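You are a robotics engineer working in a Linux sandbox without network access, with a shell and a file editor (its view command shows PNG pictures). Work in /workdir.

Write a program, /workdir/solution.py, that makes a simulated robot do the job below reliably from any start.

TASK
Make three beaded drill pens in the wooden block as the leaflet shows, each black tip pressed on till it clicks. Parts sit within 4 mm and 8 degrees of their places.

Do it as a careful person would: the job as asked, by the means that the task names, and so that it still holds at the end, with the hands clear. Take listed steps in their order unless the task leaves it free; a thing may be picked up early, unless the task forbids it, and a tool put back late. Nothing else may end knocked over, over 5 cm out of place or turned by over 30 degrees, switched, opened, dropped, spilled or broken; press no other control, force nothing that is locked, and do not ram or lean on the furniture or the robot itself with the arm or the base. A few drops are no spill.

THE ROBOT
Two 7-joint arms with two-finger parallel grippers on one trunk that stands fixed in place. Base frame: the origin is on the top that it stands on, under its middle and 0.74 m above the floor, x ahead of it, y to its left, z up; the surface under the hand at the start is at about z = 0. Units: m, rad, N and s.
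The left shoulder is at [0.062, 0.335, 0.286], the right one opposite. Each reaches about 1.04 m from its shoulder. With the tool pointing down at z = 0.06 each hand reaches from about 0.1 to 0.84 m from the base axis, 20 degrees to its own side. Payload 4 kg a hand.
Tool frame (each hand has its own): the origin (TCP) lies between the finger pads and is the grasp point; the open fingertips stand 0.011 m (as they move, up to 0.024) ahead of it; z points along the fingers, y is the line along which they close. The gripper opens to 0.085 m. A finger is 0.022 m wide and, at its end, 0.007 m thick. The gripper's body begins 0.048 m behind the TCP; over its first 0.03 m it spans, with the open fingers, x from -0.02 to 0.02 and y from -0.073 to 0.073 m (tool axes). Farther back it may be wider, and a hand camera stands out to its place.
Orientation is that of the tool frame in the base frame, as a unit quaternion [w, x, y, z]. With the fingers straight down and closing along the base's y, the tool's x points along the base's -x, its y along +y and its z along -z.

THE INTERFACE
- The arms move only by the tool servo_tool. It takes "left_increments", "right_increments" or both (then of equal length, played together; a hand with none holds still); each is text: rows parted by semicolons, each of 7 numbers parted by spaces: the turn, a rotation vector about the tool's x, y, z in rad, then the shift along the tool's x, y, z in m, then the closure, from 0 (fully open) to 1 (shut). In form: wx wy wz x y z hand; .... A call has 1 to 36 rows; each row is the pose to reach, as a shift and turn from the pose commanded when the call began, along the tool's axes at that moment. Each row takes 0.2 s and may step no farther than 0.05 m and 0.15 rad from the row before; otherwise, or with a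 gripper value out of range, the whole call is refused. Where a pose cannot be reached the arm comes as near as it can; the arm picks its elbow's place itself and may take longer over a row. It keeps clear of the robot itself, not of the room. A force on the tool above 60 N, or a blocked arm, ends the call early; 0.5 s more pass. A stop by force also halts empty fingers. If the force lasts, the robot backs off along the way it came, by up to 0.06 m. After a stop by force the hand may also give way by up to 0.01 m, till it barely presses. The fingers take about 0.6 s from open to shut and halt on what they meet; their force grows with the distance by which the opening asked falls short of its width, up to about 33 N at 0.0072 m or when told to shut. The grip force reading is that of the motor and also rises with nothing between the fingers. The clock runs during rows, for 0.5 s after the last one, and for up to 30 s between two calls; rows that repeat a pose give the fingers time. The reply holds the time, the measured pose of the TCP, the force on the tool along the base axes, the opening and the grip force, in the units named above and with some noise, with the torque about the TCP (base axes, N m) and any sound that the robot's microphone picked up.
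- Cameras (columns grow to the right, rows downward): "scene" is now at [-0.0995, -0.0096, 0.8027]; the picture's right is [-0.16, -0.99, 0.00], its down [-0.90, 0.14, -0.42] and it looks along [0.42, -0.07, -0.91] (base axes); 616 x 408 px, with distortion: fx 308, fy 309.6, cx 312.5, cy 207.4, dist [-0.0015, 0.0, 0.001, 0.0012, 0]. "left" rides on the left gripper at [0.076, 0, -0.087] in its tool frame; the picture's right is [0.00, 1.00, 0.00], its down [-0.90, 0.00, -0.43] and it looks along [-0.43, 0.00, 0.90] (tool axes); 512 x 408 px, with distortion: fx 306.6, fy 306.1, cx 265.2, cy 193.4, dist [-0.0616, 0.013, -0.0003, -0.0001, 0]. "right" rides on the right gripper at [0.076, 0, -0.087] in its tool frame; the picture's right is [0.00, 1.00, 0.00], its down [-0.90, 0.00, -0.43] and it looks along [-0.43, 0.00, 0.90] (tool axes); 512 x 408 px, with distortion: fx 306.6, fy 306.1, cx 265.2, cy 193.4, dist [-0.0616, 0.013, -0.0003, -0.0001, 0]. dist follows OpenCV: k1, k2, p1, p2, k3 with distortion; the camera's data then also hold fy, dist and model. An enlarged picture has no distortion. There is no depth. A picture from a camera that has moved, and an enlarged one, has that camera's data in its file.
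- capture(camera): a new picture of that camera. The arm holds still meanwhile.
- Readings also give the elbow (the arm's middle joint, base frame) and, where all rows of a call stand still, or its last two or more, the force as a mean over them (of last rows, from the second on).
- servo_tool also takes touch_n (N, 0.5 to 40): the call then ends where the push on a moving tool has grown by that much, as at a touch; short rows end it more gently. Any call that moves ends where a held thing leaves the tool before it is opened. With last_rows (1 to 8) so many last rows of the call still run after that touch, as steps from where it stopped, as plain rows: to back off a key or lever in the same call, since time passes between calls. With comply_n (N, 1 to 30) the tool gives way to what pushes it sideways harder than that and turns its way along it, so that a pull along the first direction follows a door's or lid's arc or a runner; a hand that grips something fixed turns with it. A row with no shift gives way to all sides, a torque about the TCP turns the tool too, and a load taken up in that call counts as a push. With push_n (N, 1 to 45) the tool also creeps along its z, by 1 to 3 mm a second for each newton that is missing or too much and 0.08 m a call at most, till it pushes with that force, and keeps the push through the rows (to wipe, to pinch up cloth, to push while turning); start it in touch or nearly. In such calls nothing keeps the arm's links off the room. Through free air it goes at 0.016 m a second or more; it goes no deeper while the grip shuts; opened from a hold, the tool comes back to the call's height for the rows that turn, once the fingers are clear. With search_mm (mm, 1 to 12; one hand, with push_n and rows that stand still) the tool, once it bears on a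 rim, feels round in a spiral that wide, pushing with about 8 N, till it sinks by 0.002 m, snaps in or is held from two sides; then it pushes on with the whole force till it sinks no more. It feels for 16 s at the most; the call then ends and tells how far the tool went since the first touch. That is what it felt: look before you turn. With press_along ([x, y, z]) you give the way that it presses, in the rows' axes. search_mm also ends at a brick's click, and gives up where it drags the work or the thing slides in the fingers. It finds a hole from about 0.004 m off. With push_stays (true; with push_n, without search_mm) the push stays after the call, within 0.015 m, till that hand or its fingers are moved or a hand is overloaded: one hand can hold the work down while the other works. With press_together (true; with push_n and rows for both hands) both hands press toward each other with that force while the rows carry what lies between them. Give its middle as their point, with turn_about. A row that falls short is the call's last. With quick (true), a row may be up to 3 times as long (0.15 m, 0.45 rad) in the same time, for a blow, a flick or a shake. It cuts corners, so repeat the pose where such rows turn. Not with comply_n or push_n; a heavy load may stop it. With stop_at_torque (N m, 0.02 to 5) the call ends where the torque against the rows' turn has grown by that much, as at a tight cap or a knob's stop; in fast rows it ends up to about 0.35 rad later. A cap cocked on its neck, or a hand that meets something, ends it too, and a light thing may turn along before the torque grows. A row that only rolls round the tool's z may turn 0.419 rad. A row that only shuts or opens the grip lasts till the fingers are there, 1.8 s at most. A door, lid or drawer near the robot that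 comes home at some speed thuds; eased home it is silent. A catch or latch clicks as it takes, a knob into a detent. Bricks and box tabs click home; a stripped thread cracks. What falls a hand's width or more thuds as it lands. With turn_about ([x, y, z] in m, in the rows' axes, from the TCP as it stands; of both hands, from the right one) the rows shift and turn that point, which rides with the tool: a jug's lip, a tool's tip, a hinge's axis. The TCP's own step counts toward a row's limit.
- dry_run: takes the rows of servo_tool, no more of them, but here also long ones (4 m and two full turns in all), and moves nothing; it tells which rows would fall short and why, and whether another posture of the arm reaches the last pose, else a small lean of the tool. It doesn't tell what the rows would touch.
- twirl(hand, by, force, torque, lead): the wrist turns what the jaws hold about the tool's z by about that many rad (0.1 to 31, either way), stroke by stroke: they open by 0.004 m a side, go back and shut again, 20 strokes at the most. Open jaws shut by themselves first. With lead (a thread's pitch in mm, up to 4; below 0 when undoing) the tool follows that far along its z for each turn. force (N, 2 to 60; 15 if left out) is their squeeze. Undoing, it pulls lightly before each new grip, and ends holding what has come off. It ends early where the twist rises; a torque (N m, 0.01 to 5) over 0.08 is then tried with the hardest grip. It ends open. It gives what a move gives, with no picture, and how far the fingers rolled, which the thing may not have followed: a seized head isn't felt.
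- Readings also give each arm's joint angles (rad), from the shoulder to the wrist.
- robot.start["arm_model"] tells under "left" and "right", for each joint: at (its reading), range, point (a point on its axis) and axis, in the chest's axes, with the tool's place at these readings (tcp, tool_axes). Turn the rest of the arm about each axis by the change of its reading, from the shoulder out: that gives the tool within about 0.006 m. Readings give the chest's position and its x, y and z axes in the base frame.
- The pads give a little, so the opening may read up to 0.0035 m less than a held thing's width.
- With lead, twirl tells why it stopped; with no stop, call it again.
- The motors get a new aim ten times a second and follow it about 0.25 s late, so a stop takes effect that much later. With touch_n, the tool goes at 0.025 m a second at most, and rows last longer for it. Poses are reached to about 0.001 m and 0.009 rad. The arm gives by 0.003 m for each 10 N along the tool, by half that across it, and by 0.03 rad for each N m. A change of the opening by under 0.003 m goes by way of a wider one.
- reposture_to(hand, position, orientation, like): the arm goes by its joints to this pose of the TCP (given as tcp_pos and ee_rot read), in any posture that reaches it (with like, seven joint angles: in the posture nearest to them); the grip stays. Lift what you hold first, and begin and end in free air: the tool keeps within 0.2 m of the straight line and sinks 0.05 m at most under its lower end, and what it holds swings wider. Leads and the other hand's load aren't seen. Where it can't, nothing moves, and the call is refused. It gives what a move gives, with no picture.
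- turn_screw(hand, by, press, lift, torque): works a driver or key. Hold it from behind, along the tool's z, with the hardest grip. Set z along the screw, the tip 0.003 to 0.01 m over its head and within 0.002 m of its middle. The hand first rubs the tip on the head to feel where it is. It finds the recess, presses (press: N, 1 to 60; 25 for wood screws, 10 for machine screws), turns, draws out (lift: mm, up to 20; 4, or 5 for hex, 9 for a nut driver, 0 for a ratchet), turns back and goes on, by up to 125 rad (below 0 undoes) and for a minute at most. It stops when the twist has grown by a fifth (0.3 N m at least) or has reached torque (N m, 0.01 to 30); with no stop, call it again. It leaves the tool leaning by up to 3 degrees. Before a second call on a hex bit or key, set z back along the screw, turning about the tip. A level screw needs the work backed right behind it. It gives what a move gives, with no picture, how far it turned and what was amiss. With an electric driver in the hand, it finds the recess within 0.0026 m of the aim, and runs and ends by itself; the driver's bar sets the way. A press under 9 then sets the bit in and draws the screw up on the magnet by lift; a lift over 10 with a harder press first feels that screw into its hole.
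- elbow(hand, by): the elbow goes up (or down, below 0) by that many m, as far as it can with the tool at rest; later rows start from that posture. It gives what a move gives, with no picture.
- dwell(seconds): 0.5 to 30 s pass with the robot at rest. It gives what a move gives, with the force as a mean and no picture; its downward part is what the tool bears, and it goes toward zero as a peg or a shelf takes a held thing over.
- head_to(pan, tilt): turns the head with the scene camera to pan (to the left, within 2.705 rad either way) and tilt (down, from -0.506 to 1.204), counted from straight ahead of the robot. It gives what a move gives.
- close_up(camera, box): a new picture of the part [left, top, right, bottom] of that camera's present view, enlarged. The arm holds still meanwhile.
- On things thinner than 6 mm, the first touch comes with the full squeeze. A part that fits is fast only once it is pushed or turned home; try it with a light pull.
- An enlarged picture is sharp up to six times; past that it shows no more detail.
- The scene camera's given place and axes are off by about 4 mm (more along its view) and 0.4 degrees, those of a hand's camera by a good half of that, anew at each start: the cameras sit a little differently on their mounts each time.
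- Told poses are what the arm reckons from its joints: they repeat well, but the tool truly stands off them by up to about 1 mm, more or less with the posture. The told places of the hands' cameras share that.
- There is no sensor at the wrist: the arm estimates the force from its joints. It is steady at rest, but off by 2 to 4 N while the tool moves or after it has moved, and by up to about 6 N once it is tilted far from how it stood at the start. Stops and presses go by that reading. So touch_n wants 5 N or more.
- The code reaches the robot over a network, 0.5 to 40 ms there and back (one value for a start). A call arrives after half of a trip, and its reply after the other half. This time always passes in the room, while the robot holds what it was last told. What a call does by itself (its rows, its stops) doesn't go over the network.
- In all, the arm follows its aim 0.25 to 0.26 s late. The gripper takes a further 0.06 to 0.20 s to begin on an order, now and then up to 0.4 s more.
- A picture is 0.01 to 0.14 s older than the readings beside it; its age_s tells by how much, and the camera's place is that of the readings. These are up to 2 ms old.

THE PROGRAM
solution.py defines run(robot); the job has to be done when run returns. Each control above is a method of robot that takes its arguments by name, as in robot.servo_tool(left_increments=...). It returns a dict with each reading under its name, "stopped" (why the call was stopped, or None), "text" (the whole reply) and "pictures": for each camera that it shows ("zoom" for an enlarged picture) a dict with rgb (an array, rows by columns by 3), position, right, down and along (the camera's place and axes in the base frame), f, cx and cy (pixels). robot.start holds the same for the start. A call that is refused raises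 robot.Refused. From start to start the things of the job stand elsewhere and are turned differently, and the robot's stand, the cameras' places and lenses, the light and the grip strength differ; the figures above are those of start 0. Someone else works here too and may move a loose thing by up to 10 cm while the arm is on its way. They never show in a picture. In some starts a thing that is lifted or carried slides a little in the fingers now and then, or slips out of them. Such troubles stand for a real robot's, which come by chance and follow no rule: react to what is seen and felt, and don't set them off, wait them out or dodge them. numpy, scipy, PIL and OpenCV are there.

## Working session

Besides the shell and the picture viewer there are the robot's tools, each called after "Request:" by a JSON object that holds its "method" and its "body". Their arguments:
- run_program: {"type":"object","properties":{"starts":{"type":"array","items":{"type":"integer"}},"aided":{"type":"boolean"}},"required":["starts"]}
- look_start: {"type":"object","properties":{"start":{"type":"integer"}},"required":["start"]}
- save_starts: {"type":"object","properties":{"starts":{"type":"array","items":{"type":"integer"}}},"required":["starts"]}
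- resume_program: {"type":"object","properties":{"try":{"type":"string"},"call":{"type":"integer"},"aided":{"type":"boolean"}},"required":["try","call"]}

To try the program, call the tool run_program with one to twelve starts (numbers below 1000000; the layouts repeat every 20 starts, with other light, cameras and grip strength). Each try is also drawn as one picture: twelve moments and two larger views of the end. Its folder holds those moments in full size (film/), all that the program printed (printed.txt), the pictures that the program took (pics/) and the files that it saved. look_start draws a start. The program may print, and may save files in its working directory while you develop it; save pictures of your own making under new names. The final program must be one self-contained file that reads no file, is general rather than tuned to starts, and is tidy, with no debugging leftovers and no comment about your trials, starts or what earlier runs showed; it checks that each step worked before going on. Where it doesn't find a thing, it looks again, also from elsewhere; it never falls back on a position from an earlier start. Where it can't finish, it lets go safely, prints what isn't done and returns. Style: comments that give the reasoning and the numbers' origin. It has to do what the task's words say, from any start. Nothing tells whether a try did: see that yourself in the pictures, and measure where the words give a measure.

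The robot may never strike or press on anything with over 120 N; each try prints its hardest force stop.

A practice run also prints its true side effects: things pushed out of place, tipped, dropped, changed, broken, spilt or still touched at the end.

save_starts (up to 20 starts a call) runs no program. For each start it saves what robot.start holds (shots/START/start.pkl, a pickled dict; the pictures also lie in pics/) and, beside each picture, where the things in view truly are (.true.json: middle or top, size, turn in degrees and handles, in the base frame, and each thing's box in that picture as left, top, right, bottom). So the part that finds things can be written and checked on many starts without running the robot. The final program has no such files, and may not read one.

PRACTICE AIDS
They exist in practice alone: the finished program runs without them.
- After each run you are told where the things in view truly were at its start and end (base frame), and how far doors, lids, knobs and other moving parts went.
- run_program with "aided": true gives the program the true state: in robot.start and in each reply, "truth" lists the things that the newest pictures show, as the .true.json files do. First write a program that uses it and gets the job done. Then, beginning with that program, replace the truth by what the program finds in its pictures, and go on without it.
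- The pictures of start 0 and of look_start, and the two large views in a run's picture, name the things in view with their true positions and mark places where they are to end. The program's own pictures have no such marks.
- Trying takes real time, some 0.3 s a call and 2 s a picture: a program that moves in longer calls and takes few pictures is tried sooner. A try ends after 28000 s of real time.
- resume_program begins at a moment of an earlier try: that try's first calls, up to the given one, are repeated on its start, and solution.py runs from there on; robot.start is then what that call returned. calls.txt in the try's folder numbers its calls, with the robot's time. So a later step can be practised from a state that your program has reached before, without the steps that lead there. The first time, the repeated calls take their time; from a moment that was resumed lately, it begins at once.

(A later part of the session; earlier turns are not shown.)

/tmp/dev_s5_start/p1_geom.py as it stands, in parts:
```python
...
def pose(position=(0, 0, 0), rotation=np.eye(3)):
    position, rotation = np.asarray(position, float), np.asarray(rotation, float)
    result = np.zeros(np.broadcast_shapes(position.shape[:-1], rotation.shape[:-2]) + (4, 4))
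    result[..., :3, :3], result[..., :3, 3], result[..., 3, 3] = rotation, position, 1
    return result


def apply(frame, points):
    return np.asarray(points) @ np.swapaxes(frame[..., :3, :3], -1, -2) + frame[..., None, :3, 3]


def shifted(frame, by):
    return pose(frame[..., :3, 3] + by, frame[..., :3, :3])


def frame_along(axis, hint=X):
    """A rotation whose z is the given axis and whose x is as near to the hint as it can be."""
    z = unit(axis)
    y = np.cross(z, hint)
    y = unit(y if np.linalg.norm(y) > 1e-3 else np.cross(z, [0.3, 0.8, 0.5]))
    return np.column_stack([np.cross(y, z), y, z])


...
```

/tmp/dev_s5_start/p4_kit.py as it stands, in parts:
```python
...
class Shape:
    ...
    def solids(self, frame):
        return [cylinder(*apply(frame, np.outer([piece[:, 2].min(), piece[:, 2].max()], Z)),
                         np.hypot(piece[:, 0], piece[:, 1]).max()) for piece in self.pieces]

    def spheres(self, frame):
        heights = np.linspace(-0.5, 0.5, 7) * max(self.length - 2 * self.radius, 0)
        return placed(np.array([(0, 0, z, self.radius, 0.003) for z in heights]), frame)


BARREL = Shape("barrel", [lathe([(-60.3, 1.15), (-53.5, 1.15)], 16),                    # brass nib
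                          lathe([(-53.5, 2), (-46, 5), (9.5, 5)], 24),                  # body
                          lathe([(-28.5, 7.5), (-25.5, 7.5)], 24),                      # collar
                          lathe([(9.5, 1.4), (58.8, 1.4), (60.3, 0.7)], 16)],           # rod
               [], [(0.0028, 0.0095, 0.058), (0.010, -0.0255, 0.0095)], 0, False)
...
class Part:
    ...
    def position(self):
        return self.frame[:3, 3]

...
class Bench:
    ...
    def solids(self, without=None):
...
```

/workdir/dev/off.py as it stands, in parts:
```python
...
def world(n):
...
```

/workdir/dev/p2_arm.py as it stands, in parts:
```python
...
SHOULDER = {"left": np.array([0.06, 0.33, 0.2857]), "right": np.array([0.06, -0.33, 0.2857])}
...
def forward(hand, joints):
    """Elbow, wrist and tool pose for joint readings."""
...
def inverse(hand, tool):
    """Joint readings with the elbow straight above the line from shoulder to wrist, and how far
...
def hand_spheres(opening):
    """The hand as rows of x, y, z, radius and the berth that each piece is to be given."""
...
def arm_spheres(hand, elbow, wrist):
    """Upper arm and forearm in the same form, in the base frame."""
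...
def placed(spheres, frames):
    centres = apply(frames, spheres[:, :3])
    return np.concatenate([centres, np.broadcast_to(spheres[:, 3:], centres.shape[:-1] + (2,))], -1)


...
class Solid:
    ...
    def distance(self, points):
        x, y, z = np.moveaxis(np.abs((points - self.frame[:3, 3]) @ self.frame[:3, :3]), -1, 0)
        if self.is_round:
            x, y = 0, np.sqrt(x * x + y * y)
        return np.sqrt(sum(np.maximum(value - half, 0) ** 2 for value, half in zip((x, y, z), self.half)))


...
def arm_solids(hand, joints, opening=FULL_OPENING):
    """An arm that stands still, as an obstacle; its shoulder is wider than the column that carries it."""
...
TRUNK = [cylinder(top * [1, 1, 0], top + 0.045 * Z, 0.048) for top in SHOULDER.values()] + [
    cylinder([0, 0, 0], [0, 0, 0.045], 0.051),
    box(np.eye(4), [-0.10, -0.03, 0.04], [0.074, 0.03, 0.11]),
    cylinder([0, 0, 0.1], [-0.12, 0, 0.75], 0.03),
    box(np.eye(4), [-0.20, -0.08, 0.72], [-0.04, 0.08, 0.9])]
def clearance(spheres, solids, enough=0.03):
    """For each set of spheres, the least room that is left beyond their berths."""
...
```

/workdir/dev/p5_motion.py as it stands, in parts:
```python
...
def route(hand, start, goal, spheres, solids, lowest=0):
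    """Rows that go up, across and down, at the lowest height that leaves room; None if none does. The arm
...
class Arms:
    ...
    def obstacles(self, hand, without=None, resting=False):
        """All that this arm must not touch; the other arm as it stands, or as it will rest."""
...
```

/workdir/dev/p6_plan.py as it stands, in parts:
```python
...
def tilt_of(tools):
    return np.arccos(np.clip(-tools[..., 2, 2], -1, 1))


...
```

```bash
cd /workdir && awk '$1>20 && $1<560' runs/016_start26/trace.txt | cut -c1-210
```

```text
  23.2    fit#4 survey bench n=1 score 0.77 mm [ 0.9  6.2 -2.9] deg [ 0.3  0.1 -0.1]
  23.2 notice lil[387,315,26]:0.71 lil[398,373,26]:0.68 bla[409,-133,21]:0.62 bla[209,-128,21]:0.54 bla[84,-235,12]:0.49 sil[238,305,34]L:0.46 pin[355,246,15]:0.46 ora[230,-45,15]:0.44 yel[108,134,8]:0.41 red[2
  23.2 plan_for sil[238, 305, 34]L:0.46 -> right cost 5.3 tilt 14 w3  
  46.0    fit#5 inspect barrel n=1 score 0.45 mm [-0.2 -1.2 -0. ] deg [-0.  -0.   0.1]
  46.0    fit#6 inspect barrel n=1 score 0.33 mm [-3.4 -0.9  0. ] deg [ 0.  -0.   0.4]
  46.0 inspect True sil[237, 304, 34]L:1.00 slope 0 
  46.0 reach_for right cost 4.6 tilt 14 w3  
  52.8 grasp w 2.7 N 17 
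  55.4 !! TROUBLE in carry - the right arm didn't arrive: it fell short (call 42)
  58.5 carry tilt 14 
  58.5 look_at None [286.7 305.5  63.3] 
  63.7 lower short 0.6 
  71.4    fit#7 survey board n=1 score 0.76 mm [ 0.   0.1 -0. ] deg [-0.  0. -0.]
  71.4    fit#8 survey block n=1 score 0.85 mm [-0.2 -0.2  0. ] deg [0.  0.  0.1]
  71.4 notice lil[387,316,26]:0.72 lil[398,373,26]:0.66 bla[408,-133,21]:0.62 bla[209,-128,21]:0.55 bla[84,-235,12]:0.52 pin[355,246,15]:0.45 sil[238,306,34]L:0.44 ora[230,-45,15]:0.43 red[257,-265,8]:0.42 pur[
  71.4 plan_for sil[455, -1, 6]L:0.35 -> None [4s cpu]
  71.4 plan_for sil[238, 306, 34]L:0.44 -> right cost 5.6 tilt 25 w3  
 109.6    fit#9 inspect barrel n=1 score 0.52 mm [ 0.3 -0.3 -0. ] deg [-0.  -0.  -0.8]
 109.6    fit#10 inspect barrel n=1 score 0.35 mm [-6.2 -0.5 -0.3] deg [-0.  -0.  -0.1]
 109.6 inspect True sil[237, 305, 34]L:1.00 slope 0 
 109.6 reach_for right cost 5.1 tilt 25 w3  [5s cpu]
 116.5 grasp w 2.7 N 18 
 125.3    call 86 reposture_to r {} stop: None z 269.9 F [ 3.4  0.6 -5. ] w 2.7
 128.8 carry tilt 75 
 134.1 look_at left [265.2 210.3  76.5] 
 134.1    fit#11 measure_hold barrel n=1 score 0.46 mm [-5.5  0.3 -0.3] deg [-0.1  7.6 -0. ]
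 138.0 !! TROUBLE in carry - the silver barrel can't be brought to its place as it is held (call 96)
 147.5 carry tilt 12 
 153.8 look_at left [222.1 366.1  63.6] 
 153.8    fit#12 measure_hold barrel n=1 score 0.47 mm [ 0.6 -0.5  2. ] deg [-0.   0.2 -0. ]
 159.6 lower short 6.0 
 173.5    fit#13 survey board n=1 score 0.74 mm [ 0. -0.  0.] deg [-0.  0.  0.]
 173.5    fit#14 survey block n=1 score 0.85 mm [-0.1 -0.  -0. ] deg [ 0.   0.  -0.1]
 173.5 notice lil[387,316,26]:0.72 lil[398,373,26]:0.67 bla[408,-133,21]:0.65 bla[209,-128,21]:0.57 sil[280,393,16]L:0.57 bla[84,-235,12]:0.52 pin[355,246,15]:0.45 red[257,-265,7]:0.42 ora[230,-45,15]:0.41 blu[
 173.5 plan_for sil[455, 1, 6]L:0.37 -> None [3s cpu]
 173.5 plan_for sil[280, 393, 16]L:0.57 -> left cost 3.9 tilt 11 w3 LAY [4s cpu]
 210.1    call 133 reposture_to l {} stop: None z 80.8 F [1.1 0.9 0.2] w 30.0
 213.2    fit#15 inspect barrel n=1 score 0.19 mm [-4.7  2.9  0.1] deg [ 0.  -0.   0.6]
 213.2    fit#16 inspect barrel n=1 score 0.11 mm [-4.9 -0.2 -0.1] deg [-0.  -0.  -0.4]
 213.2    fit#17 inspect barrel n=24 score 0.49 mm [  0.1  12.3 -39.4] deg [-2.   0.5  0. ]
 213.2    fit#18 inspect barrel n=24 score 0.66 mm [ 0.6 -4.9 30.3] deg [-11.2  -1.4   6. ]
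 213.2    fit#19 inspect barrel n=24 score 0.31 mm [ 1.6 -5.6 44.3] deg [-6.6 -5.1  0. ]
 213.2 inspect True sil[227, 390, 20]L:1.00 slope 6 
 218.0    fit#20 inspect barrel n=1 score 0.55 mm [-0.3 -0.6  0.2] deg [-0.  -0.   0.1]
 218.0    fit#21 inspect barrel n=1 score 0.47 mm [-0.8 -0.2  0. ] deg [-0.   0.   0.1]
 218.0 inspect True sil[237, 365, 34]L:1.00 slope 0 
 221.7    fit#22 inspect barrel n=1 score 0.62 mm [-0.7 -0.8  0.2] deg [-0.   0.   0.2]
 221.7    fit#23 inspect barrel n=1 score 0.29 mm [-3.8 -0.7  0.2] deg [ 0. -0.  0.]
 221.7 inspect True sil[236, 365, 34]L:1.00 slope 0 
 221.7 reach_for left cost 2.6 tilt 30 w3 LAY [9s cpu]
 228.1 grasp w 2.7 N 19 
 232.6 carry tilt 33 
 232.6 look_at None [286.8 305.2  64. ] 
 237.8 lower short 0.5 
 241.3 plan_for sil[455, 1, 6]L:0.37 -> None [3s cpu]
 241.3 plan_for sil[237, 306, 34]L:0.50 -> right cost 4.5 tilt 18 w3  
 254.9    fit#24 inspect barrel n=1 score 0.53 mm [ 0.7 -0.9 -0.2] deg [0.  0.  0.3]
 254.9    fit#25 inspect barrel n=1 score 0.34 mm [-1.5 -0.7 -0.3] deg [-0.  -0.   0.4]
 254.9 inspect True sil[238, 305, 33]L:1.00 slope 0 
 254.9 reach_for right cost 5.5 tilt 25 w3  [4s cpu]
 262.4 grasp w 2.7 N 18 
 270.4    call 182 reposture_to r {} stop: None z 270.1 F [ 3.8 -0.3 -3.7] w 2.7
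 273.7 carry tilt 75 
 279.7 look_at left [265.4 209.7  77.2] 
 279.7    fit#26 measure_hold barrel n=1 score 0.49 mm [-1.  -0.  -0.3] deg [-0.   0.3 -0. ]
 279.7    fit#27 measure_pen block n=1 score 0.56 mm [ 0.5 -0.6 -0.2] deg [0.  0.  0.1]
 286.9 lower short 0.8 
 290.4    fit#28 look_on_pen barrel n=1 score 0.61 mm [ 0.1 -0.1  0.5] deg [-0.1 -0.1 -0. ]
 290.4 look_on_pen rise 0.5 yaw 0.0 
 294.4 add ===== pen 0 silver True (call 202) [92s cpu]
 294.4 plan_for sil[455, 1, 6]L:0.37 -> None [5s cpu]
 294.4 plan_for sil[237, 425, 34]L:0.33 -> right cost 1.9 tilt 21 w3 LAY [6s cpu]
 312.0    fit#29 inspect barrel n=1 score 0.53 mm [-0.8 -1.2 -0.2] deg [ 0.   0.  -0.1]
 312.0    fit#30 inspect barrel n=1 score 0.34 mm [ 1.7 -1.1 -0.2] deg [-0.   0.   0.3]
 312.0 inspect True sil[237, 424, 33]L:1.00 slope 0 
 312.0 reach_for right cost 1.8 tilt 21 w3 LAY [11s cpu]
 318.7 grasp w 2.7 N 18 
 323.6 carry tilt 7 
 323.6 look_at None [287.4 305.2  63.5] 
 328.8 lower short 1.6 
 332.4 plan_for sil[455, 1, 6]L:0.37 -> None [4s cpu]
 332.4 plan_for sil[237, 306, 34]L:0.50 -> right cost 3.8 tilt 18 w3  
 340.2    fit#31 inspect barrel n=1 score 0.49 mm [-0.4 -0.3 -0.2] deg [ 0.  -0.   0.3]
 340.2    fit#32 inspect barrel n=1 score 0.30 mm [-6.9 -0.  -0. ] deg [-0.   0.   0.7]
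 340.2 inspect True sil[237, 305, 33]L:1.00 slope 0 
 340.2 reach_for right cost 5.3 tilt 25 w3  [5s cpu]
 347.5 grasp w 2.7 N 17 
 355.7    call 240 reposture_to r {} stop: None z 270.0 F [ 3.   0.4 -2.4] w 2.7
 359.0 carry tilt 75 
 365.7 look_at left [265.2 145.4  76.9] 
 365.7    fit#33 measure_hold barrel n=1 score 0.55 mm [-1.1 -1.2  0.5] deg [-0.   0.7  0. ]
 365.7    fit#34 measure_pen block n=1 score 0.71 mm [ 0.8 -0.6 -0.2] deg [ 0.  -0.   0.1]
 372.9 lower short 1.6 
 376.4    fit#35 look_on_pen barrel n=1 score 0.56 mm [-0.  -0.1  0.4] deg [-0.1 -0.2  0. ]
 376.4 look_on_pen rise 0.4 yaw 0.0 
 380.4 add ===== pen 1 silver True (call 260) [17s cpu]
 380.4 plan_for sil[455, 1, 6]L:0.37 -> None [6s cpu]
 393.3    call 262 reposture_to r {} stop: None z 139.9 F [-0.1  1.  -3.5] w 30.0
 396.3 look_at right [454.7   1.    5.9] 
 396.3    fit#36 inspect barrel n=24 score 0.22 mm [ 0.7 -4.8  5.7] deg [16.8  0.3  0. ]
 396.3 notice lil[387,316,26]:0.72 lil[398,373,26]:0.67 bla[408,-133,21]:0.65 bla[209,-128,21]:0.57 bla[84,-235,12]:0.52 pin[355,246,15]:0.45 red[257,-265,7]:0.42 ora[230,-45,15]:0.41 blu[154,-70,9]L:0.41 pur[2
 396.3 inspect False sil[455, 1, 6]L:0.37 slope -4 
 400.9    fit#37 survey board n=1 score 0.78 mm [-0.  -0.2  0. ] deg [0. 0. 0.]
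 400.9    fit#38 survey block n=1 score 0.84 mm [0.1 0.  0. ] deg [-0.  0.  0.]
 400.9 notice lil[387,316,26]:0.73 lil[398,373,26]:0.66 bla[408,-133,21]:0.63 bla[209,-128,21]:0.59 sil[279,393,16]L:0.54 bla[84,-235,12]:0.53 pin[355,246,15]:0.44 red[257,-265,8]:0.44 ora[230,-45,15]:0.42 pur[
 400.9 plan_for sil[279, 393, 16]L:0.54 -> right cost 8.4 tilt 15 w3  
 438.5    fit#39 inspect barrel n=1 score 0.12 mm [-1.4 -0.8 -0.1] deg [ 0.  -0.   0.4]
 438.5    fit#40 inspect barrel n=1 score 0.11 mm [-1.7 -0.9 -0.2] deg [-0.  -0.   0.1]
 438.5    fit#41 inspect barrel n=24 score 0.50 mm [ -0.2  -2.7 -45.5] deg [ 0.4  0.4 -0. ]
 438.5    fit#42 inspect barrel n=24 score 0.47 mm [ -0.8  10.2 -25. ] deg [-0.9 -1.6  0.4]
 438.5    fit#43 inspect barrel n=24 score 0.41 mm [ -0.3   1.2 -26.1] deg [-13.1  12.2   0. ]
 438.5 inspect True sil[270, 385, 20]L:1.00 slope 7 
 438.5 reach_for right cost 3.5 tilt 17 w3  [50s cpu]
 446.0 grasp w 2.7 N 18 
 460.8    call 300 reposture_to r {} stop: None z 220.2 F [ 3.3 -0.4 -4.4] w 2.7
 463.9 carry tilt 70 
 469.8 look_at left [265.   79.7  77.4] 
 469.8    fit#44 measure_hold barrel n=1 score 0.23 mm [-4.1 -0.7  3.3] deg [ 0.1 -2.4  0. ]
 469.8    fit#45 measure_hold barrel n=165 score 0.49 mm [-8.6 -0.1 10.2] deg [-0.3 -5.  -0. ]
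 479.9 carry tilt 76 
 486.6 look_at left [265.7  79.7  76.8] 
 486.6    fit#46 measure_hold barrel n=1 score 0.43 mm [ 0.4 -0.5  0.6] deg [-0.   0.1  0. ]
 486.6    fit#47 measure_pen block n=1 score 0.07 mm [ 0.1  0.4 -0. ] deg [0. 0. 0.]
 486.6 !! TROUBLE in put_on_pen - the pen isn't where it was (call 320)
 501.8 carry tilt 17 
 501.8 look_at None [220.9 305.   62.5] 
 507.2 lower short 1.4 
 515.9    fit#48 survey board n=1 score 0.79 mm [ 0.  -0.2  0. ] deg [-0.  0. -0.]
 515.9    fit#49 survey block n=1 score 0.38 mm [ 6.6 12.3  0. ] deg [-0.   0.  -5.8]
 515.9    fit#50 find_block block n=8 score 0.55 mm [ 6.6 -2.8  0. ] deg [0.  0.  2.2]
 515.9    fit#51 survey block n=1 score 0.79 mm [-0.5 -1.4 -0. ] deg [0.  0.  0.1]
 515.9 notice lil[349,367,26]:0.71 bla[408,-133,21]:0.65 lil[398,373,26]:0.65 bla[209,-126,21]:0.57 sil[271,305,34]L:0.56 bla[84,-235,12]:0.53 pin[356,246,15]:0.52 red[257,-265,8]:0.43 pur[269,-114,16]:0.42 ora
 515.9 plan_for sil[271, 305, 34]L:0.56 -> right cost 4.2 tilt 10 w3  
 539.6    fit#52 inspect barrel n=1 score 0.34 mm [ 2.1 -1.7 -0.2] deg [0.  0.  0.3]
 539.6    fit#53 inspect barrel n=1 score 0.48 mm [ 1.  -1.3 -0.1] deg [ 0.  -0.   0.4]
 539.6 inspect True sil[272, 304, 33]L:1.00 slope 0 
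 539.6 reach_for right cost 3.5 tilt 10 w3  [2s cpu]
 546.6 grasp w 2.7 N 18 
 559.1 carry tilt 81 
```

```bash
cd /workdir && sed -n 84,104p runs/016_start22/calls.txt; echo; sed -n 296,322p runs/016_start26/calls.txt; cp solution.py /tmp/sol_016.py; cp -r dev /tmp/dev_s6_start; cat > dev/peek.py <<'E'
import numpy as np
def run(robot):
    r = robot.start
    for h in ('left', 'right'):
        print(h, r[h + '_tcp_pos'], r[h + '_ee_rot'], r[h + '_joint angles'], r[h + '_elbow'], r[h + '_wrist_force'], r[h + '_gripper_width'])
    robot.capture(camera='scene')
    robot.close_up(camera='scene', box=[130, 110, 400, 290])
    robot.capture(camera='left'); robot.capture(camera='right')
E
cp dev/peek.py solution.py
```

```text
84 127.0 s close_up
85 128.2 s servo_tool
86 130.5 s servo_tool
87 131.2 s servo_tool
88 131.9 s servo_tool
89 132.6 s servo_tool
90 133.6 s servo_tool
91 135.1 s servo_tool
92 136.5 s servo_tool
93 143.2 s reposture_to
94 144.7 s servo_tool
95 145.4 s servo_tool
96 146.1 s servo_tool
97 146.8 s servo_tool
98 150.6 s servo_tool
99 151.3 s servo_tool
100 152.0 s servo_tool
101 152.7 s servo_tool
102 152.7 s close_up
103 152.9 s capture
104 156.8 s servo_tool

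296 445.1 s servo_tool
297 446.0 s servo_tool
298 447.3 s servo_tool
299 448.8 s servo_tool
300 460.8 s reposture_to
301 461.7 s servo_tool
302 462.4 s servo_tool
303 463.1 s servo_tool
304 463.9 s servo_tool
305 467.6 s servo_tool
306 468.4 s servo_tool
307 469.1 s servo_tool
308 469.8 s servo_tool
309 469.8 s close_up
310 477.0 s servo_tool
311 477.8 s servo_tool
312 478.5 s servo_tool
313 479.2 s servo_tool
314 479.9 s servo_tool
315 483.7 s servo_tool
316 485.2 s servo_tool
317 485.9 s servo_tool
318 486.6 s servo_tool
319 486.6 s close_up
320 486.9 s capture
321 491.0 s servo_tool
322 495.6 s servo_tool
```

Request:
{"method": "resume_program", "body": {"try": "016_start22", "call": 92}}

```text
start 22: the program ran to its end; ended at 137 s after 4 calls; force stops 0; side effects: bead pen1 is still touched; picture: runs/017_start22/film.png
truly, at the start (base frame, m): silver pen barrel middle [0.236, 0.424, 0.034], turned 90.0 degrees; lilac pen grip middle [0.387, 0.416, 0.026], turned -131.0 degrees; red bead middle [0.383, 0.078, 0.017], turned -165.0 degrees; orange bead middle [0.33, 0.043, 0.016], turned -107.0 degrees; yellow bead middle [0.227, -0.105, 0.017], turned -46.0 degrees; silver pen barrel middle [0.237, 0.364, 0.034], turned 90.0 degrees; lilac pen grip middle [0.368, 0.296, 0.026], turned -59.0 degrees; green bead middle [0.402, 0.027, 0.017], turned 16.0 degrees; teal bead middle [0.409, -0.215, 0.016], turned 97.0 degrees; blue bead middle [0.14, -0.118, 0.008], turned -138.0 degrees; silver pen barrel middle [0.237, 0.304, 0.034], turned 90.0 degrees; lilac pen grip middle [0.328, 0.403, 0.026], turned -90.0 degrees; purple bead middle [0.371, 0.191, 0.017], turned 49.0 degrees; pink bead middle [0.127, 0.271, 0.007], turned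 111.0 degrees; white bead middle [0.15, 0.057, 0.008], turned 45.0 degrees; black placer tip middle [0.175, -0.27, 0.012], turned -36.0 degrees
truly, at the end (base frame, m): silver pen barrel middle [0.237, 0.424, 0.034], turned 90.0 degrees; lilac pen grip middle [0.387, 0.416, 0.026], turned -130.0 degrees; orange bead middle [0.33, 0.043, 0.016], turned -107.0 degrees; yellow bead middle [0.227, -0.105, 0.017], turned -46.0 degrees; silver pen barrel middle [0.237, 0.303, 0.18], turned 90.0 degrees; lilac pen grip middle [0.368, 0.296, 0.026], turned -59.0 degrees; teal bead middle [0.409, -0.215, 0.016], turned 97.0 degrees; blue bead middle [0.14, -0.118, 0.008], turned -138.0 degrees; silver pen barrel middle [0.265, 0.21, 0.078], turned 51.0 degrees; lilac pen grip middle [0.328, 0.403, 0.026], turned -90.0 degrees; purple bead middle [0.371, 0.191, 0.017], turned 50.0 degrees; pink bead middle [0.127, 0.271, 0.007], turned 111.0 degrees; white bead middle [0.15, 0.057, 0.008], turned 45.0 degrees; black placer tip middle [0.175, -0.27, 0.012], turned -36.0 degrees; black placer tip middle [0.32, -0.239, 0.021], turned 158.0 degrees; black placer tip middle [0.325, -0.072, 0.022], turned -23.0 degrees
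left [0.3274, 0.6991, 0.3586] [0.002, 1.0, 0.004, 0.003] [-0.902, 0.342, 0.073, 1.274, -0.031, 1.527, 0.967] [0.1429, 0.4441, 0.682] [0.5, 0.2, -2.0] 0.0296
right [0.1968, 0.2976, 0.1959] [-0.172, 0.97, -0.029, 0.168] [1.442, 0.651, -0.108, 1.426, 0.569, 0.778, -1.929] [0.098, -0.0779, 0.6209] [0.4, -1.6, 1.5] 0.0027
```

Request:
{"method": "resume_program", "body": {"try": "016_start22", "call": 93}}

```text
start 22: the program ran to its end; ended at 143 s after 4 calls; force stops 0; side effects: bead pen1 is still touched; picture: runs/018_start22/film.png
truly, at the start (base frame, m): silver pen barrel middle [0.236, 0.424, 0.034], turned 90.0 degrees; lilac pen grip middle [0.387, 0.416, 0.026], turned -131.0 degrees; red bead middle [0.383, 0.078, 0.017], turned -165.0 degrees; orange bead middle [0.33, 0.043, 0.016], turned -107.0 degrees; yellow bead middle [0.227, -0.105, 0.017], turned -46.0 degrees; silver pen barrel middle [0.237, 0.364, 0.034], turned 90.0 degrees; lilac pen grip middle [0.368, 0.296, 0.026], turned -59.0 degrees; green bead middle [0.402, 0.027, 0.017], turned 16.0 degrees; teal bead middle [0.409, -0.215, 0.016], turned 97.0 degrees; blue bead middle [0.14, -0.118, 0.008], turned -138.0 degrees; silver pen barrel middle [0.237, 0.304, 0.034], turned 90.0 degrees; lilac pen grip middle [0.328, 0.403, 0.026], turned -90.0 degrees; purple bead middle [0.371, 0.191, 0.017], turned 49.0 degrees; pink bead middle [0.127, 0.271, 0.007], turned 111.0 degrees; white bead middle [0.15, 0.057, 0.008], turned 45.0 degrees; black placer tip middle [0.175, -0.27, 0.012], turned -36.0 degrees
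truly, at the end (base frame, m): silver pen barrel middle [0.215, 0.383, 0.034], turned 91.0 degrees; lilac pen grip middle [0.365, 0.377, 0.026], turned -130.0 degrees; red bead middle [0.365, 0.039, 0.017], turned -165.0 degrees; orange bead middle [0.313, 0.003, 0.016], turned -106.0 degrees; yellow bead middle [0.211, -0.146, 0.017], turned -45.0 degrees; silver pen barrel middle [0.266, 0.145, 0.289], turned 40.0 degrees; lilac pen grip middle [0.348, 0.257, 0.026], turned -59.0 degrees; green bead middle [0.385, -0.012, 0.017], turned 17.0 degrees; teal bead middle [0.394, -0.254, 0.016], turned 97.0 degrees; blue bead middle [0.14, -0.118, 0.008], turned -138.0 degrees; silver pen barrel middle [0.22, 0.118, 0.078], turned 59.0 degrees; lilac pen grip middle [0.307, 0.363, 0.026], turned -89.0 degrees; purple bead middle [0.352, 0.152, 0.017], turned 50.0 degrees; pink bead middle [0.127, 0.271, 0.007], turned 111.0 degrees; white bead middle [0.139, 0.053, 0.008], turned 29.0 degrees; black placer tip middle [0.169, -0.303, 0.012], turned -22.0 degrees
left [0.3274, 0.6991, 0.3586] [0.002, 1.0, 0.004, 0.003] [-0.902, 0.342, 0.073, 1.274, -0.031, 1.527, 0.969] [0.1429, 0.4441, 0.682] [-0.3, 0.6, -1.9] 0.0296
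right [0.2767, 0.1319, 0.3297] [-0.244, 0.74, -0.344, -0.525] [0.515, 0.585, -0.021, 1.698, -1.199, 1.468, -0.852] [0.265, -0.2199, 0.6369] [1.8, 0.0, -0.5] 0.0027
```

```bash
cd /workdir && cat > /tmp/t1.py <<'E'
exec(open('/workdir/dev/off.py').read())
arms=world(2); b=arms.bench
q0=np.array([1.442, 0.651, -0.108, 1.426, 0.569, 0.778, -1.929]); q1=np.array([0.515, 0.585, -0.021, 1.698, -1.199, 1.468, -0.852])
T0=forward('right',q0)[2]; T1=forward('right',q1)[2]
print(T0[:3,3],T1[:3,3]); print(inverse('right',T0),inverse('right',T1))
bar=pose([0.237,0.303,0.18],frame_along(-X,Z))
hold=np.linalg.inv(T0)@bar
pen=BARREL.solids(pose([0.265,0.21,0.078]))
for s in np.linspace(0,1,21):
    q=q0+s*(q1-q0); e,w,T=forward('right',q)
    f=T@hold
    print('%.2f'%s,T[:3,3],'tilt %.0f'%np.degrees(tilt_of(T)),'nib',apply(f,[[0,0,-0.06]])[0],'rod',apply(f,[[0,0,0.06]])[0],'clr hand %.3f'%clearance(placed(hand_spheres(0.003),T[None]),pen,1)[0],'load %.3f'%clearance(BARREL.spheres(f)[None],pen,1)[0], 'arm %.3f'%clearance(arm_spheres('right',e,w)[None],pen,1)[0])
E
OMP_NUM_THREADS=1 python /tmp/t1.py; grep -n "" runs/017_start22/printed.txt; ls runs/018_start22/ runs/018_start22/film
```

```text
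[0.198 0.299 0.195] [0.278 0.131 0.329]
(array([ 1.505,  0.649, -0.   ,  1.426,  0.476,  0.752, -1.865]), np.float64(0.40232983096670927)) (array([ 0.529,  0.585, -0.   ,  1.698, -1.206,  1.478, -0.848]), np.float64(0.4443982412140275))
0.00 [0.198 0.299 0.195] tilt 28 nib [0.297 0.303 0.18 ] rod [0.177 0.303 0.18 ] clr hand 0.098 load 0.090 arm 0.307
0.05 [0.214 0.272 0.183] tilt 23 nib [0.312 0.27  0.162] rod [0.192 0.277 0.168] clr hand 0.069 load 0.056 arm 0.294
0.10 [0.225 0.247 0.172] tilt 19 nib [0.321 0.238 0.146] rod [0.203 0.252 0.159] clr hand 0.040 load 0.026 arm 0.283
0.15 [0.233 0.222 0.163] tilt 14 nib [0.326 0.207 0.131] rod [0.21  0.227 0.151] clr hand 0.017 load -0.004 arm 0.274
0.20 [0.237 0.198 0.156] tilt 10 nib [0.327 0.178 0.118] rod [0.213 0.204 0.145] clr hand 0.011 load 0.007 arm 0.267
0.25 [0.238 0.177 0.151] tilt 5 nib [0.324 0.151 0.107] rod [0.214 0.184 0.141] clr hand 0.022 load 0.028 arm 0.263
0.30 [0.237 0.158 0.148] tilt 1 nib [0.318 0.127 0.098] rod [0.212 0.166 0.14 ] clr hand 0.032 load 0.048 arm 0.260
0.35 [0.233 0.142 0.147] tilt 5 nib [0.309 0.107 0.091] rod [0.209 0.151 0.141] clr hand 0.043 load 0.065 arm 0.259
0.40 [0.229 0.129 0.148] tilt 10 nib [0.298 0.091 0.087] rod [0.204 0.138 0.145] clr hand 0.054 load 0.080 arm 0.261
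0.45 [0.223 0.119 0.152] tilt 15 nib [0.285 0.078 0.085] rod [0.199 0.129 0.151] clr hand 0.063 load 0.091 arm 0.265
0.50 [0.218 0.111 0.158] tilt 20 nib [0.272 0.07  0.086] rod [0.194 0.123 0.159] clr hand 0.073 load 0.101 arm 0.270
0.55 [0.213 0.107 0.167] tilt 25 nib [0.26  0.065 0.089] rod [0.19  0.119 0.17 ] clr hand 0.082 load 0.108 arm 0.278
0.60 [0.21  0.105 0.178] tilt 30 nib [0.248 0.064 0.095] rod [0.187 0.119 0.183] clr hand 0.090 load 0.113 arm 0.287
0.65 [0.208 0.106 0.191] tilt 35 nib [0.238 0.067 0.103] rod [0.187 0.12  0.198] clr hand 0.098 load 0.115 arm 0.298
0.70 [0.209 0.108 0.205] tilt 40 nib [0.23  0.073 0.114] rod [0.189 0.123 0.216] clr hand 0.106 load 0.116 arm 0.310
0.75 [0.213 0.112 0.222] tilt 45 nib [0.226 0.082 0.128] rod [0.194 0.127 0.235] clr hand 0.114 load 0.114 arm 0.323
0.80 [0.219 0.117 0.241] tilt 50 nib [0.225 0.093 0.144] rod [0.202 0.131 0.256] clr hand 0.122 load 0.109 arm 0.337
0.85 [0.229 0.122 0.261] tilt 56 nib [0.229 0.105 0.163] rod [0.213 0.136 0.278] clr hand 0.132 load 0.102 arm 0.352
0.90 [0.242 0.126 0.283] tilt 61 nib [0.236 0.118 0.183] rod [0.228 0.139 0.301] clr hand 0.144 load 0.097 arm 0.368
0.95 [0.258 0.129 0.305] tilt 66 nib [0.249 0.131 0.206] rod [0.246 0.141 0.325] clr hand 0.161 load 0.098 arm 0.384
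1.00 [0.278 0.131 0.329] tilt 71 nib [0.266 0.142 0.231] rod [0.266 0.142 0.351] clr hand 0.182 load 0.109 arm 0.401
1:left [0.3274, 0.6991, 0.3586] [0.002, 1.0, 0.004, 0.003] [-0.902, 0.342, 0.073, 1.274, -0.031, 1.527, 0.967] [0.1429, 0.4441, 0.682] [0.5, 0.2, -2.0] 0.0296
2:right [0.1968, 0.2976, 0.1959] [-0.172, 0.97, -0.029, 0.168] [1.442, 0.651, -0.108, 1.426, 0.569, 0.778, -1.929] [0.098, -0.0779, 0.6209] [0.4, -1.6, 1.5] 0.0027
runs/018_start22/:
calls.txt
film
film.png
pics
printed.txt
solution.py

runs/018_start22/film:
00_135s.png
01_135s.png
02_143s.png
03_143s.png
04_143s.png
05_143s.png
06_143s.png
07_143s.png
08_143s.png
09_143s.png
10_143s.png
11_143s.png
```

```bash
cd /workdir && cat >> /tmp/t1.py <<'E'
print()
for z in np.arange(0.09,0.34,0.03): print(z, inverse('right',shifted(T0,(z-T0[2,3])*Z)))
b.loose=[p for p in b.loose if not(p.colour=='silver' and p.position[1]<0.4)]
b.pens[0].append(Part('silver',pose([0.265,0.21,0.078])))
start=shifted(T0,(0.09-T0[2,3])*Z); goal=shifted(T1,-0.155*Z)
sph=np.vstack([hand_spheres(0.0027),BARREL.spheres(hold)])
way=route('right',start,goal,sph,arms.obstacles('right'))
print([ (len(w),w[-1][:3,3]) for w in way if len(w)])
E
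OMP_NUM_THREADS=1 python /tmp/t1.py | tail -12
```

```text
1.00 [0.278 0.131 0.329] tilt 71 nib [0.266 0.142 0.231] rod [0.266 0.142 0.351] clr hand 0.182 load 0.109 arm 0.401

0.09 (array([ 1.505,  0.797, -0.   ,  1.531,  0.658,  0.538, -2.091]), np.float64(0.18757653689103027))
0.12 (array([ 1.505,  0.75 , -0.   ,  1.51 ,  0.595,  0.593, -2.016]), np.float64(0.24298712824110713))
0.15 (array([ 1.505,  0.707, -0.   ,  1.482,  0.542,  0.653, -1.95 ]), np.float64(0.30322517503017254))
0.18 (array([ 1.505,  0.667, -0.   ,  1.447,  0.497,  0.718, -1.892]), np.float64(0.3677021651745539))
0.21 (array([ 1.505,  0.633, -0.   ,  1.405,  0.459,  0.786, -1.84 ]), np.float64(0.43593665121262093))
0.24 (array([ 1.505,  0.603, -0.   ,  1.355,  0.427,  0.858, -1.794]), np.float64(0.5075797282623841))
0.27 (array([ 1.505,  0.578, -0.   ,  1.299,  0.401,  0.932, -1.752]), np.float64(0.5824371076736793))
0.3 (array([ 1.505,  0.558, -0.   ,  1.234,  0.379,  1.01 , -1.713]), np.float64(0.6604962692378807))
0.32999999999999996 (array([ 1.505,  0.545, -0.   ,  1.16 ,  0.361,  1.092, -1.677]), np.float64(0.7419695233044422))
[(7, array([0.198, 0.299, 0.33 ])), (14, array([0.278, 0.131, 0.33 ])), (5, array([0.278, 0.131, 0.174]))]
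```

```bash
cd /workdir && cat > dev/peek.py <<'E'
def run(robot):
    r = robot.start
    print([l for l in r['text'].split('\n') if not any(l.startswith(k) for k in ('left_', 'right_', 'chest', 'head', 'clock'))], r['stopped'], [k for k in r if not k.startswith(('left_', 'right_'))])
    for h in ('left', 'right'):
        print(h, r[h + '_tcp_pos'], r[h + '_joint angles'], r[h + '_gripper_width'])
    d = robot.dry_run(right_increments='0 0 0 0 0 -0.03 1;0 0 0 0 0 -0.06 1;0 0 0 0 0 0.0 1')
    print({k: v for k, v in d.items()})
E
cp dev/peek.py solution.py; sed -n 38,44p runs/016_start26/calls.txt;  sed -n 52,55p runs/016_start38/calls.txt; sed -n 440,444p runs/016_start35/calls.txt; awk '$1>570 && $1<625' runs/016_start35/trace.txt | cut -c1-200;  awk '$1>80 && $1<140' runs/016_start38/trace.txt | cut -c1-200
```

```text
38 51.2 s servo_tool
39 51.9 s servo_tool
40 52.8 s servo_tool
41 54.3 s servo_tool
42 55.4 s servo_tool
43 56.3 s servo_tool
44 57.0 s servo_tool
52 90.1 s close_up
53 93.3 s servo_tool
54 98.8 s servo_tool
55 99.8 s servo_tool
440 582.6 s servo_tool
441 583.8 s servo_tool
442 585.3 s servo_tool
443 586.6 s servo_tool
444 588.8 s servo_tool
 570.7    fit#58 look_on_pen wide n=1 score 0.73 mm [-0.1  0.3 -0.8] deg [ 0.3 -0.4 -0.5]
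 570.7 look_on_pen rise -0.8 yaw -0.5 
 570.7 add ===== pen 1 teal True (call 430) 
 570.7 plan_for pin[131, 269, 6]:0.51 -> right cost 3.3 tilt 15 w18  
 576.8    fit#59 inspect wide n=2 score 0.76 mm [ 1. -2.  0.] deg [-0.  -0.   0.9]
 576.8 inspect True pin[132, 267, 6]:1.00 
 576.8 reach_for right cost 3.3 tilt 15 w18  
 583.8 grasp w 17.5 N 24 
 586.6 !! TROUBLE in carry - the right arm didn't arrive: it fell short (call 443)
 591.0 carry tilt 14 
 591.0    fit#60 measure_hold wide n=1 score 0.69 mm [ 0.9 -0.8 -0.3] deg [-0.4  0.1 -0.2]
 596.5 lower short 0.1 
 604.2    fit#61 survey board n=1 score 0.80 mm [ 0.1  0.  -0. ] deg [ 0.  0. -0.]
 604.2    fit#62 survey block n=1 score 0.81 mm [0.  0.1 0. ] deg [0. 0. 0.]
 604.2 notice bla[396,-91,21]:0.67 bla[187,-88,21]:0.61 blu[319,-175,16]:0.51 bla[157,-228,12]:0.50 yel[327,181,16]:0.39 whi[351,47,16]:0.38 pin[355,245,15]:0.38 [16s cpu]
 604.2 plan_for pin[355, 245, 15]:0.38 -> right cost 2.1 tilt 0 w18  
  86.5 lower short 1.7 
  90.0    fit#9 look_on_pen barrel n=1 score 0.60 mm [-0.2  0.1  0.3] deg [-0.1  0.3  0. ]
  90.0 look_on_pen rise 0.3 yaw 0.0 
  93.3 add ===== pen 0 silver True (call 53) 
  93.3 plan_for sil[237, 315, 34]L:0.48 -> right cost 4.8 tilt 25 w3  
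  98.8 !! TROUBLE in reach_for - the right arm didn't arrive: it fell short (call 54)
 106.2    fit#10 survey board n=1 score 0.67 mm [ 0.1 -0.1  0. ] deg [-0.  0. -0.]
 106.2    fit#11 survey block n=1 score 0.80 mm [-0.1  0.  -0. ] deg [ 0.  0. -0.]
 106.2 notice lil[330,412,26]:0.75 lil[347,350,26]:0.69 lil[151,233,17]:0.56 bla[375,-380,12]:0.48 sil[237,315,34]L:0.47 bla[146,-230,7]L:0.46 sil[238,375,34]L:0.45 red[348,-282,16]:0.45 bla[169,-132,
 106.2 plan_for sil[237, 315, 34]L:0.47 -> right cost 5.3 tilt 25 w3  
 123.8    fit#12 inspect barrel n=1 score 0.58 mm [-0.4 -0.  -0.3] deg [-0.  -0.   0.3]
 123.8    fit#13 inspect barrel n=1 score 0.33 mm [-6.   0.1 -0.1] deg [-0.  -0.   0.4]
 123.8 inspect True sil[237, 315, 33]L:1.00 slope 0 
 123.8 reach_for right cost 4.6 tilt 25 w3  
 130.8 grasp w 2.9 N 22 
 138.8 carry tilt 75 
```

Request:
{"method": "resume_program", "body": {"try": "016_start22", "call": 92}}

```text
start 22: the program ran to its end; ended at 137 s after 1 calls; force stops 0; side effects: bead pen1 is still touched; picture: runs/019_start22/film.png
truly, at the start (base frame, m): silver pen barrel middle [0.236, 0.424, 0.034], turned 90.0 degrees; lilac pen grip middle [0.387, 0.416, 0.026], turned -131.0 degrees; red bead middle [0.383, 0.078, 0.017], turned -165.0 degrees; orange bead middle [0.33, 0.043, 0.016], turned -107.0 degrees; yellow bead middle [0.227, -0.105, 0.017], turned -46.0 degrees; silver pen barrel middle [0.237, 0.364, 0.034], turned 90.0 degrees; lilac pen grip middle [0.368, 0.296, 0.026], turned -59.0 degrees; green bead middle [0.402, 0.027, 0.017], turned 16.0 degrees; teal bead middle [0.409, -0.215, 0.016], turned 97.0 degrees; blue bead middle [0.14, -0.118, 0.008], turned -138.0 degrees; silver pen barrel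 middle [0.237, 0.304, 0.034], turned 90.0 degrees; lilac pen grip middle [0.328, 0.403, 0.026], turned -90.0 degrees; purple bead middle [0.371, 0.191, 0.017], turned 49.0 degrees; pink bead middle [0.127, 0.271, 0.007], turned 111.0 degrees; white bead middle [0.15, 0.057, 0.008], turned 45.0 degrees; black placer tip middle [0.175, -0.27, 0.012], turned -36.0 degrees
truly, at the end (base frame, m): silver pen barrel middle [0.237, 0.424, 0.034], turned 90.0 degrees; lilac pen grip middle [0.387, 0.416, 0.026], turned -130.0 degrees; orange bead middle [0.33, 0.043, 0.016], turned -107.0 degrees; yellow bead middle [0.227, -0.105, 0.017], turned -46.0 degrees; silver pen barrel middle [0.238, 0.303, 0.18], turned 90.0 degrees; lilac pen grip middle [0.368, 0.296, 0.026], turned -59.0 degrees; blue bead middle [0.14, -0.118, 0.008], turned -138.0 degrees; silver pen barrel middle [0.265, 0.21, 0.078], turned 51.0 degrees; lilac pen grip middle [0.328, 0.403, 0.026], turned -90.0 degrees; purple bead middle [0.371, 0.191, 0.017], turned 50.0 degrees; pink bead middle [0.127, 0.271, 0.007], turned 111.0 degrees; white bead middle [0.15, 0.057, 0.008], turned 45.0 degrees; black placer tip middle [0.175, -0.27, 0.012], turned -36.0 degrees; black placer tip middle [0.32, -0.239, 0.021], turned 158.0 degrees; black placer tip middle [0.325, -0.072, 0.022], turned -23.0 degrees; wooden pen block middle [0.253, 0.145, 0.029], turned -90.0 degrees
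['right hand out of reach, approached as far as the arm can: row 4 (row 4: the arm would meet the other arm; short by 0.031 m and 0.0 rad)', "right joints allow a turn about the tool's z of: [0.0, -1.396]"] None ['stopped', 'text', 'clock', 'right hand out of reach, approached as far as the arm can', "right joints allow a turn about the tool's z of", 'chest position', 'chest axes', 'head pan, tilt', 'pictures', 'arm_model']
left [0.3274, 0.6991, 0.3586] [-0.902, 0.342, 0.073, 1.274, -0.031, 1.527, 0.967] 0.0296
right [0.1968, 0.2976, 0.1959] [1.442, 0.651, -0.108, 1.426, 0.569, 0.778, -1.929] 0.0027
{'stopped': None, 'text': 'every row is in reach', 'every row is in reach': '', 'pictures': {}}
```

Request:
{"method": "resume_program", "body": {"try": "016_start26", "call": 42}}

```text
start 26: the program ran to its end; ended at 55 s after 1 calls; force stops 0; side effects: bead pen2 is still touched; picture: runs/020_start26/film.png
truly, at the start (base frame, m): silver pen barrel middle [0.236, 0.424, 0.034], turned 90.0 degrees; lilac pen grip middle [0.397, 0.372, 0.026], turned 121.0 degrees; red bead middle [0.258, -0.265, 0.008], turned 80.0 degrees; orange bead middle [0.23, -0.045, 0.016], turned 91.0 degrees; yellow bead middle [0.108, 0.134, 0.008], turned 102.0 degrees; silver pen barrel middle [0.237, 0.364, 0.034], turned 90.0 degrees; lilac pen grip middle [0.386, 0.315, 0.026], turned -56.0 degrees; green bead middle [0.386, -0.235, 0.017], turned 99.0 degrees; teal bead middle [0.398, -0.057, 0.016], turned -40.0 degrees; blue bead middle [0.153, -0.07, 0.008], turned 118.0 degrees; silver pen barrel middle [0.237, 0.304, 0.034], turned 90.0 degrees; purple bead middle [0.27, -0.114, 0.017], turned -34.0 degrees; pink bead middle [0.355,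 0.246, 0.016], turned 47.0 degrees; white bead middle [0.36, 0.187, 0.017], turned 141.0 degrees; black placer tip middle [0.408, -0.133, 0.021], turned 116.0 degrees; black placer tip middle [0.084, -0.235, 0.012], turned 112.0 degrees
truly, at the end (base frame, m): silver pen barrel middle [0.236, 0.424, 0.034], turned 90.0 degrees; lilac pen grip middle [0.397, 0.372, 0.026], turned 121.0 degrees; red bead middle [0.258, -0.265, 0.008], turned 80.0 degrees; orange bead middle [0.23, -0.045, 0.016], turned 91.0 degrees; yellow bead middle [0.108, 0.134, 0.008], turned 102.0 degrees; silver pen barrel middle [0.237, 0.364, 0.034], turned 90.0 degrees; lilac pen grip middle [0.386, 0.315, 0.026], turned -56.0 degrees; teal bead middle [0.398, -0.057, 0.016], turned -40.0 degrees; blue bead middle [0.153, -0.07, 0.008], turned 118.0 degrees; silver pen barrel middle [0.236, 0.304, 0.131], turned 90.0 degrees; lilac pen grip middle [0.195, 0.464, 0.026], turned -179.0 degrees; purple bead middle [0.27, -0.114, 0.017], turned -34.0 degrees; pink bead middle [0.355, 0.246, 0.016], turned 47.0 degrees; white bead middle [0.36, 0.187, 0.017], turned 141.0 degrees; black placer tip middle [0.408, -0.133, 0.021], turned 116.0 degrees; black placer tip middle [0.084, -0.235, 0.012], turned 112.0 degrees
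['right hand out of reach, approached as far as the arm can: row 2 (row 2: the arm would meet the other arm; short by 0.004 m and 0.0 rad)', "right joints allow a turn about the tool's z of: [0.0, -1.222]"] None ['stopped', 'text', 'clock', 'right hand out of reach, approached as far as the arm can', "right joints allow a turn about the tool's z of", 'chest position', 'chest axes', 'head pan, tilt', 'pictures', 'arm_model']
left [0.3297, 0.7029, 0.3596] [1.719, -0.407, 2.457, 1.269, 0.25, 1.553, 0.775] 0.0853
right [0.2001, 0.3017, 0.1445] [1.494, 0.799, 0.148, 1.215, 0.04, 0.935, -1.442] 0.0027
{'stopped': None, 'text': 'right hand would fall short: row 1, 2, 3 (row 1: the arm would meet the other arm; short by 0.03 m and 0.0 rad; another posture of the arm reaches the last pose)', 'right hand would fall short': 'row 1, 2, 3 (row 1: the arm would meet the other arm; short by 0.03 m and 0.0 rad; another posture of the arm reaches the last pose)', 'pictures': {}}
```

Request:
{"method": "resume_program", "body": {"try": "016_start38", "call": 54}}

```text
start 38: the program ran to its end; ended at 99 s after 1 calls; force stops 0; side effects: none; picture: runs/021_start38/film.png
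truly, at the start (base frame, m): silver pen barrel middle [0.236, 0.375, 0.034], turned 90.0 degrees; lilac pen grip middle [0.329, 0.411, 0.026], turned -50.0 degrees; red bead middle [0.348, -0.281, 0.017], turned -22.0 degrees; orange bead middle [0.301, -0.138, 0.016], turned -42.0 degrees; yellow bead middle [0.252, -0.199, 0.017], turned 90.0 degrees; silver pen barrel middle [0.236, 0.315, 0.034], turned 90.0 degrees; lilac pen grip middle [0.151, 0.232, 0.017], turned 168.0 degrees; green bead middle [0.386, -0.148, 0.017], turned -118.0 degrees; teal bead middle [0.123, -0.056, 0.007], turned -128.0 degrees; blue bead middle [0.177, -0.319, 0.008], turned 87.0 degrees; silver pen barrel middle [0.236, 0.255, 0.034], turned 90.0 degrees; lilac pen grip middle [0.346, 0.349, 0.026], turned -167.0 degrees; purple bead middle [0.363, -0.026, 0.017], turned -178.0 degrees; pink bead middle [0.15, 0.139, 0.007], turned -119.0 degrees; white bead middle [0.245, -0.339, 0.008], turned 106.0 degrees; black placer tip middle [0.375, -0.379, 0.012], turned 176.0 degrees
truly, at the end (base frame, m): silver pen barrel middle [0.236, 0.375, 0.034], turned 90.0 degrees; lilac pen grip middle [0.329, 0.411, 0.026], turned -50.0 degrees; silver pen barrel middle [0.236, 0.315, 0.034], turned 90.0 degrees; lilac pen grip middle [0.151, 0.232, 0.017], turned 168.0 degrees; green bead middle [0.386, -0.148, 0.017], turned -118.0 degrees; teal bead middle [0.123, -0.056, 0.007], turned -128.0 degrees; blue bead middle [0.177, -0.319, 0.008], turned 87.0 degrees; silver pen barrel middle [0.265, 0.16, 0.078], turned 39.0 degrees; lilac pen grip middle [0.346, 0.349, 0.026], turned -167.0 degrees; purple bead middle [0.363, -0.026, 0.017], turned -178.0 degrees; pink bead middle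 [0.15, 0.139, 0.007], turned -119.0 degrees; black placer tip middle [0.147, -0.23, 0.007], turned 92.0 degrees; wooden pen block middle [0.253, 0.095, 0.029], turned -90.0 degrees; beading project board middle [0.295, 0.095, 0.017], turned -90.0 degrees; pink t-shirt middle [0.264, 0.635, 0.036], its own corners (two of the hem, then the upper outer ends) [[0.257, 0.699, 0.005], [0.244, 0.667, 0.006], [0.282, 0.557, 0.005], [0.232, 0.713, 0.006]], the middle of its top edge [0.296, 0.695, 0.037], 20% lying open; white washing basket middle [0.365, 0.64, 0.03], turned -90.0 degrees
['right hand out of reach, approached as far as the arm can: row 23 (row 23: the arm would meet the other arm; short by 0.025 m and 0.0 rad)', "right joints allow a turn about the tool's z of: [0.0, -0.524]"] None ['stopped', 'text', 'clock', 'right hand out of reach, approached as far as the arm can', "right joints allow a turn about the tool's z of", 'chest position', 'chest axes', 'head pan, tilt', 'pictures', 'arm_model']
left [0.3316, 0.6453, 0.3626] [-0.717, 0.243, 0.192, 1.401, -0.045, 1.499, 0.908] 0.0301
right [0.1869, 0.2958, 0.2361] [1.705, 0.607, 0.391, 1.37, -0.017, 0.822, -1.461] 0.0121
{'stopped': None, 'text': 'every row is in reach', 'every row is in reach': '', 'pictures': {}}
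```

```bash
cd /workdir && cat > /tmp/t2.py <<'E'
exec(open('/workdir/dev/lg.py').read())
C=[([-0.902, 0.342, 0.073, 1.274, -0.031, 1.527, 0.967],[1.442, 0.651, -0.108, 1.426, 0.569, 0.778, -1.929]),
([1.719, -0.407, 2.457, 1.269, 0.25, 1.553, 0.775],[1.494, 0.799, 0.148, 1.215, 0.04, 0.935, -1.442]),
([-0.717, 0.243, 0.192, 1.401, -0.045, 1.499, 0.908],[1.705, 0.607, 0.391, 1.37, -0.017, 0.822, -1.461])]
for ql,qr in C:
    ql,qr=np.array(ql),np.array(qr); e,w,T=forward('right',qr); el,wl,Tl=forward('left',ql)
    print('elbowL',el,'wristR',w,'tool',T[:3,3],'cam dir',T[:3,0],'z',T[:3,2])
    sp=placed(hand_spheres(0.003),T); ar=arm_spheres('right',e,w)
    for name,s in zip(['upper','fore','hand','f','f','colL'],arm_solids('left',ql)+TRUNK[:1]):
        d=s.distance(sp[:,:3])-sp[:,3]; i=d.argmin(); da=s.distance(ar[:,:3])-ar[:,3]
        if min(d[i],da.min())<0.1: print('  ',name,'hand %.3f'%d[i],hand_spheres(0.003)[i],'arm %.3f'%da.min(),da.argmin())
    # distance of axes
    def seg(a,b): return a+np.linspace(0,1,60)[:,None]*(b-a)
    for n1,A in (('fore',seg(e,w)),('hand',seg(w,T[:3,3]))):
        for n2,B in (('col',seg(SHOULDER['left']*[1,1,0],SHOULDER['left'])),('upper',seg(SHOULDER['left'],el))):
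            D=np.linalg.norm(A[:,None]-B,axis=-1); i,j=np.unravel_index(D.argmin(),D.shape); print('     axes',n1,n2,'%.3f'%D.min(),i,j)
E
OMP_NUM_THREADS=1 python /tmp/t2.py
```

```text
elbowL [0.148 0.441 0.682] wristR [0.095 0.198 0.469] tool [0.198 0.299 0.195] cam dir [ 0.942 -0.114  0.315] z [ 0.335  0.325 -0.884]
   upper hand 0.005 [-0.036  0.    -0.101  0.026  0.004] arm 0.059 8
   colL hand 0.019 [-0.036  0.    -0.101  0.026  0.004] arm 0.109 8
     axes fore col 0.228 59 59
     axes fore upper 0.176 59 20
     axes hand col 0.122 37 59
     axes hand upper 0.120 33 4
elbowL [0.085 0.495 0.672] wristR [0.148 0.248 0.447] tool [0.2   0.301 0.146] cam dir [ 0.986 -0.035  0.165] z [ 0.169  0.17  -0.971]
   upper hand 0.007 [-0.036  0.    -0.101  0.026  0.004] arm 0.043 8
   colL hand 0.025 [-0.036  0.    -0.101  0.026  0.004] arm 0.082 8
     axes fore col 0.201 59 59
     axes fore upper 0.160 59 17
     axes hand col 0.127 30 59
     axes hand upper 0.127 30 0
elbowL [0.136 0.397 0.694] wristR [0.108 0.191 0.52 ] tool [0.188 0.292 0.239] cam dir [ 0.966 -0.091  0.24 ] z [ 0.257  0.327 -0.909]
   upper hand 0.007 [-0.036  0.    -0.101  0.026  0.004] arm 0.058 8
   colL hand 0.021 [-0.036  0.    -0.101  0.026  0.004] arm 0.159 8
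     axes fore col 0.277 59 59
     axes fore upper 0.175 59 30
     axes hand col 0.126 47 59
     axes hand upper 0.122 38 8
```

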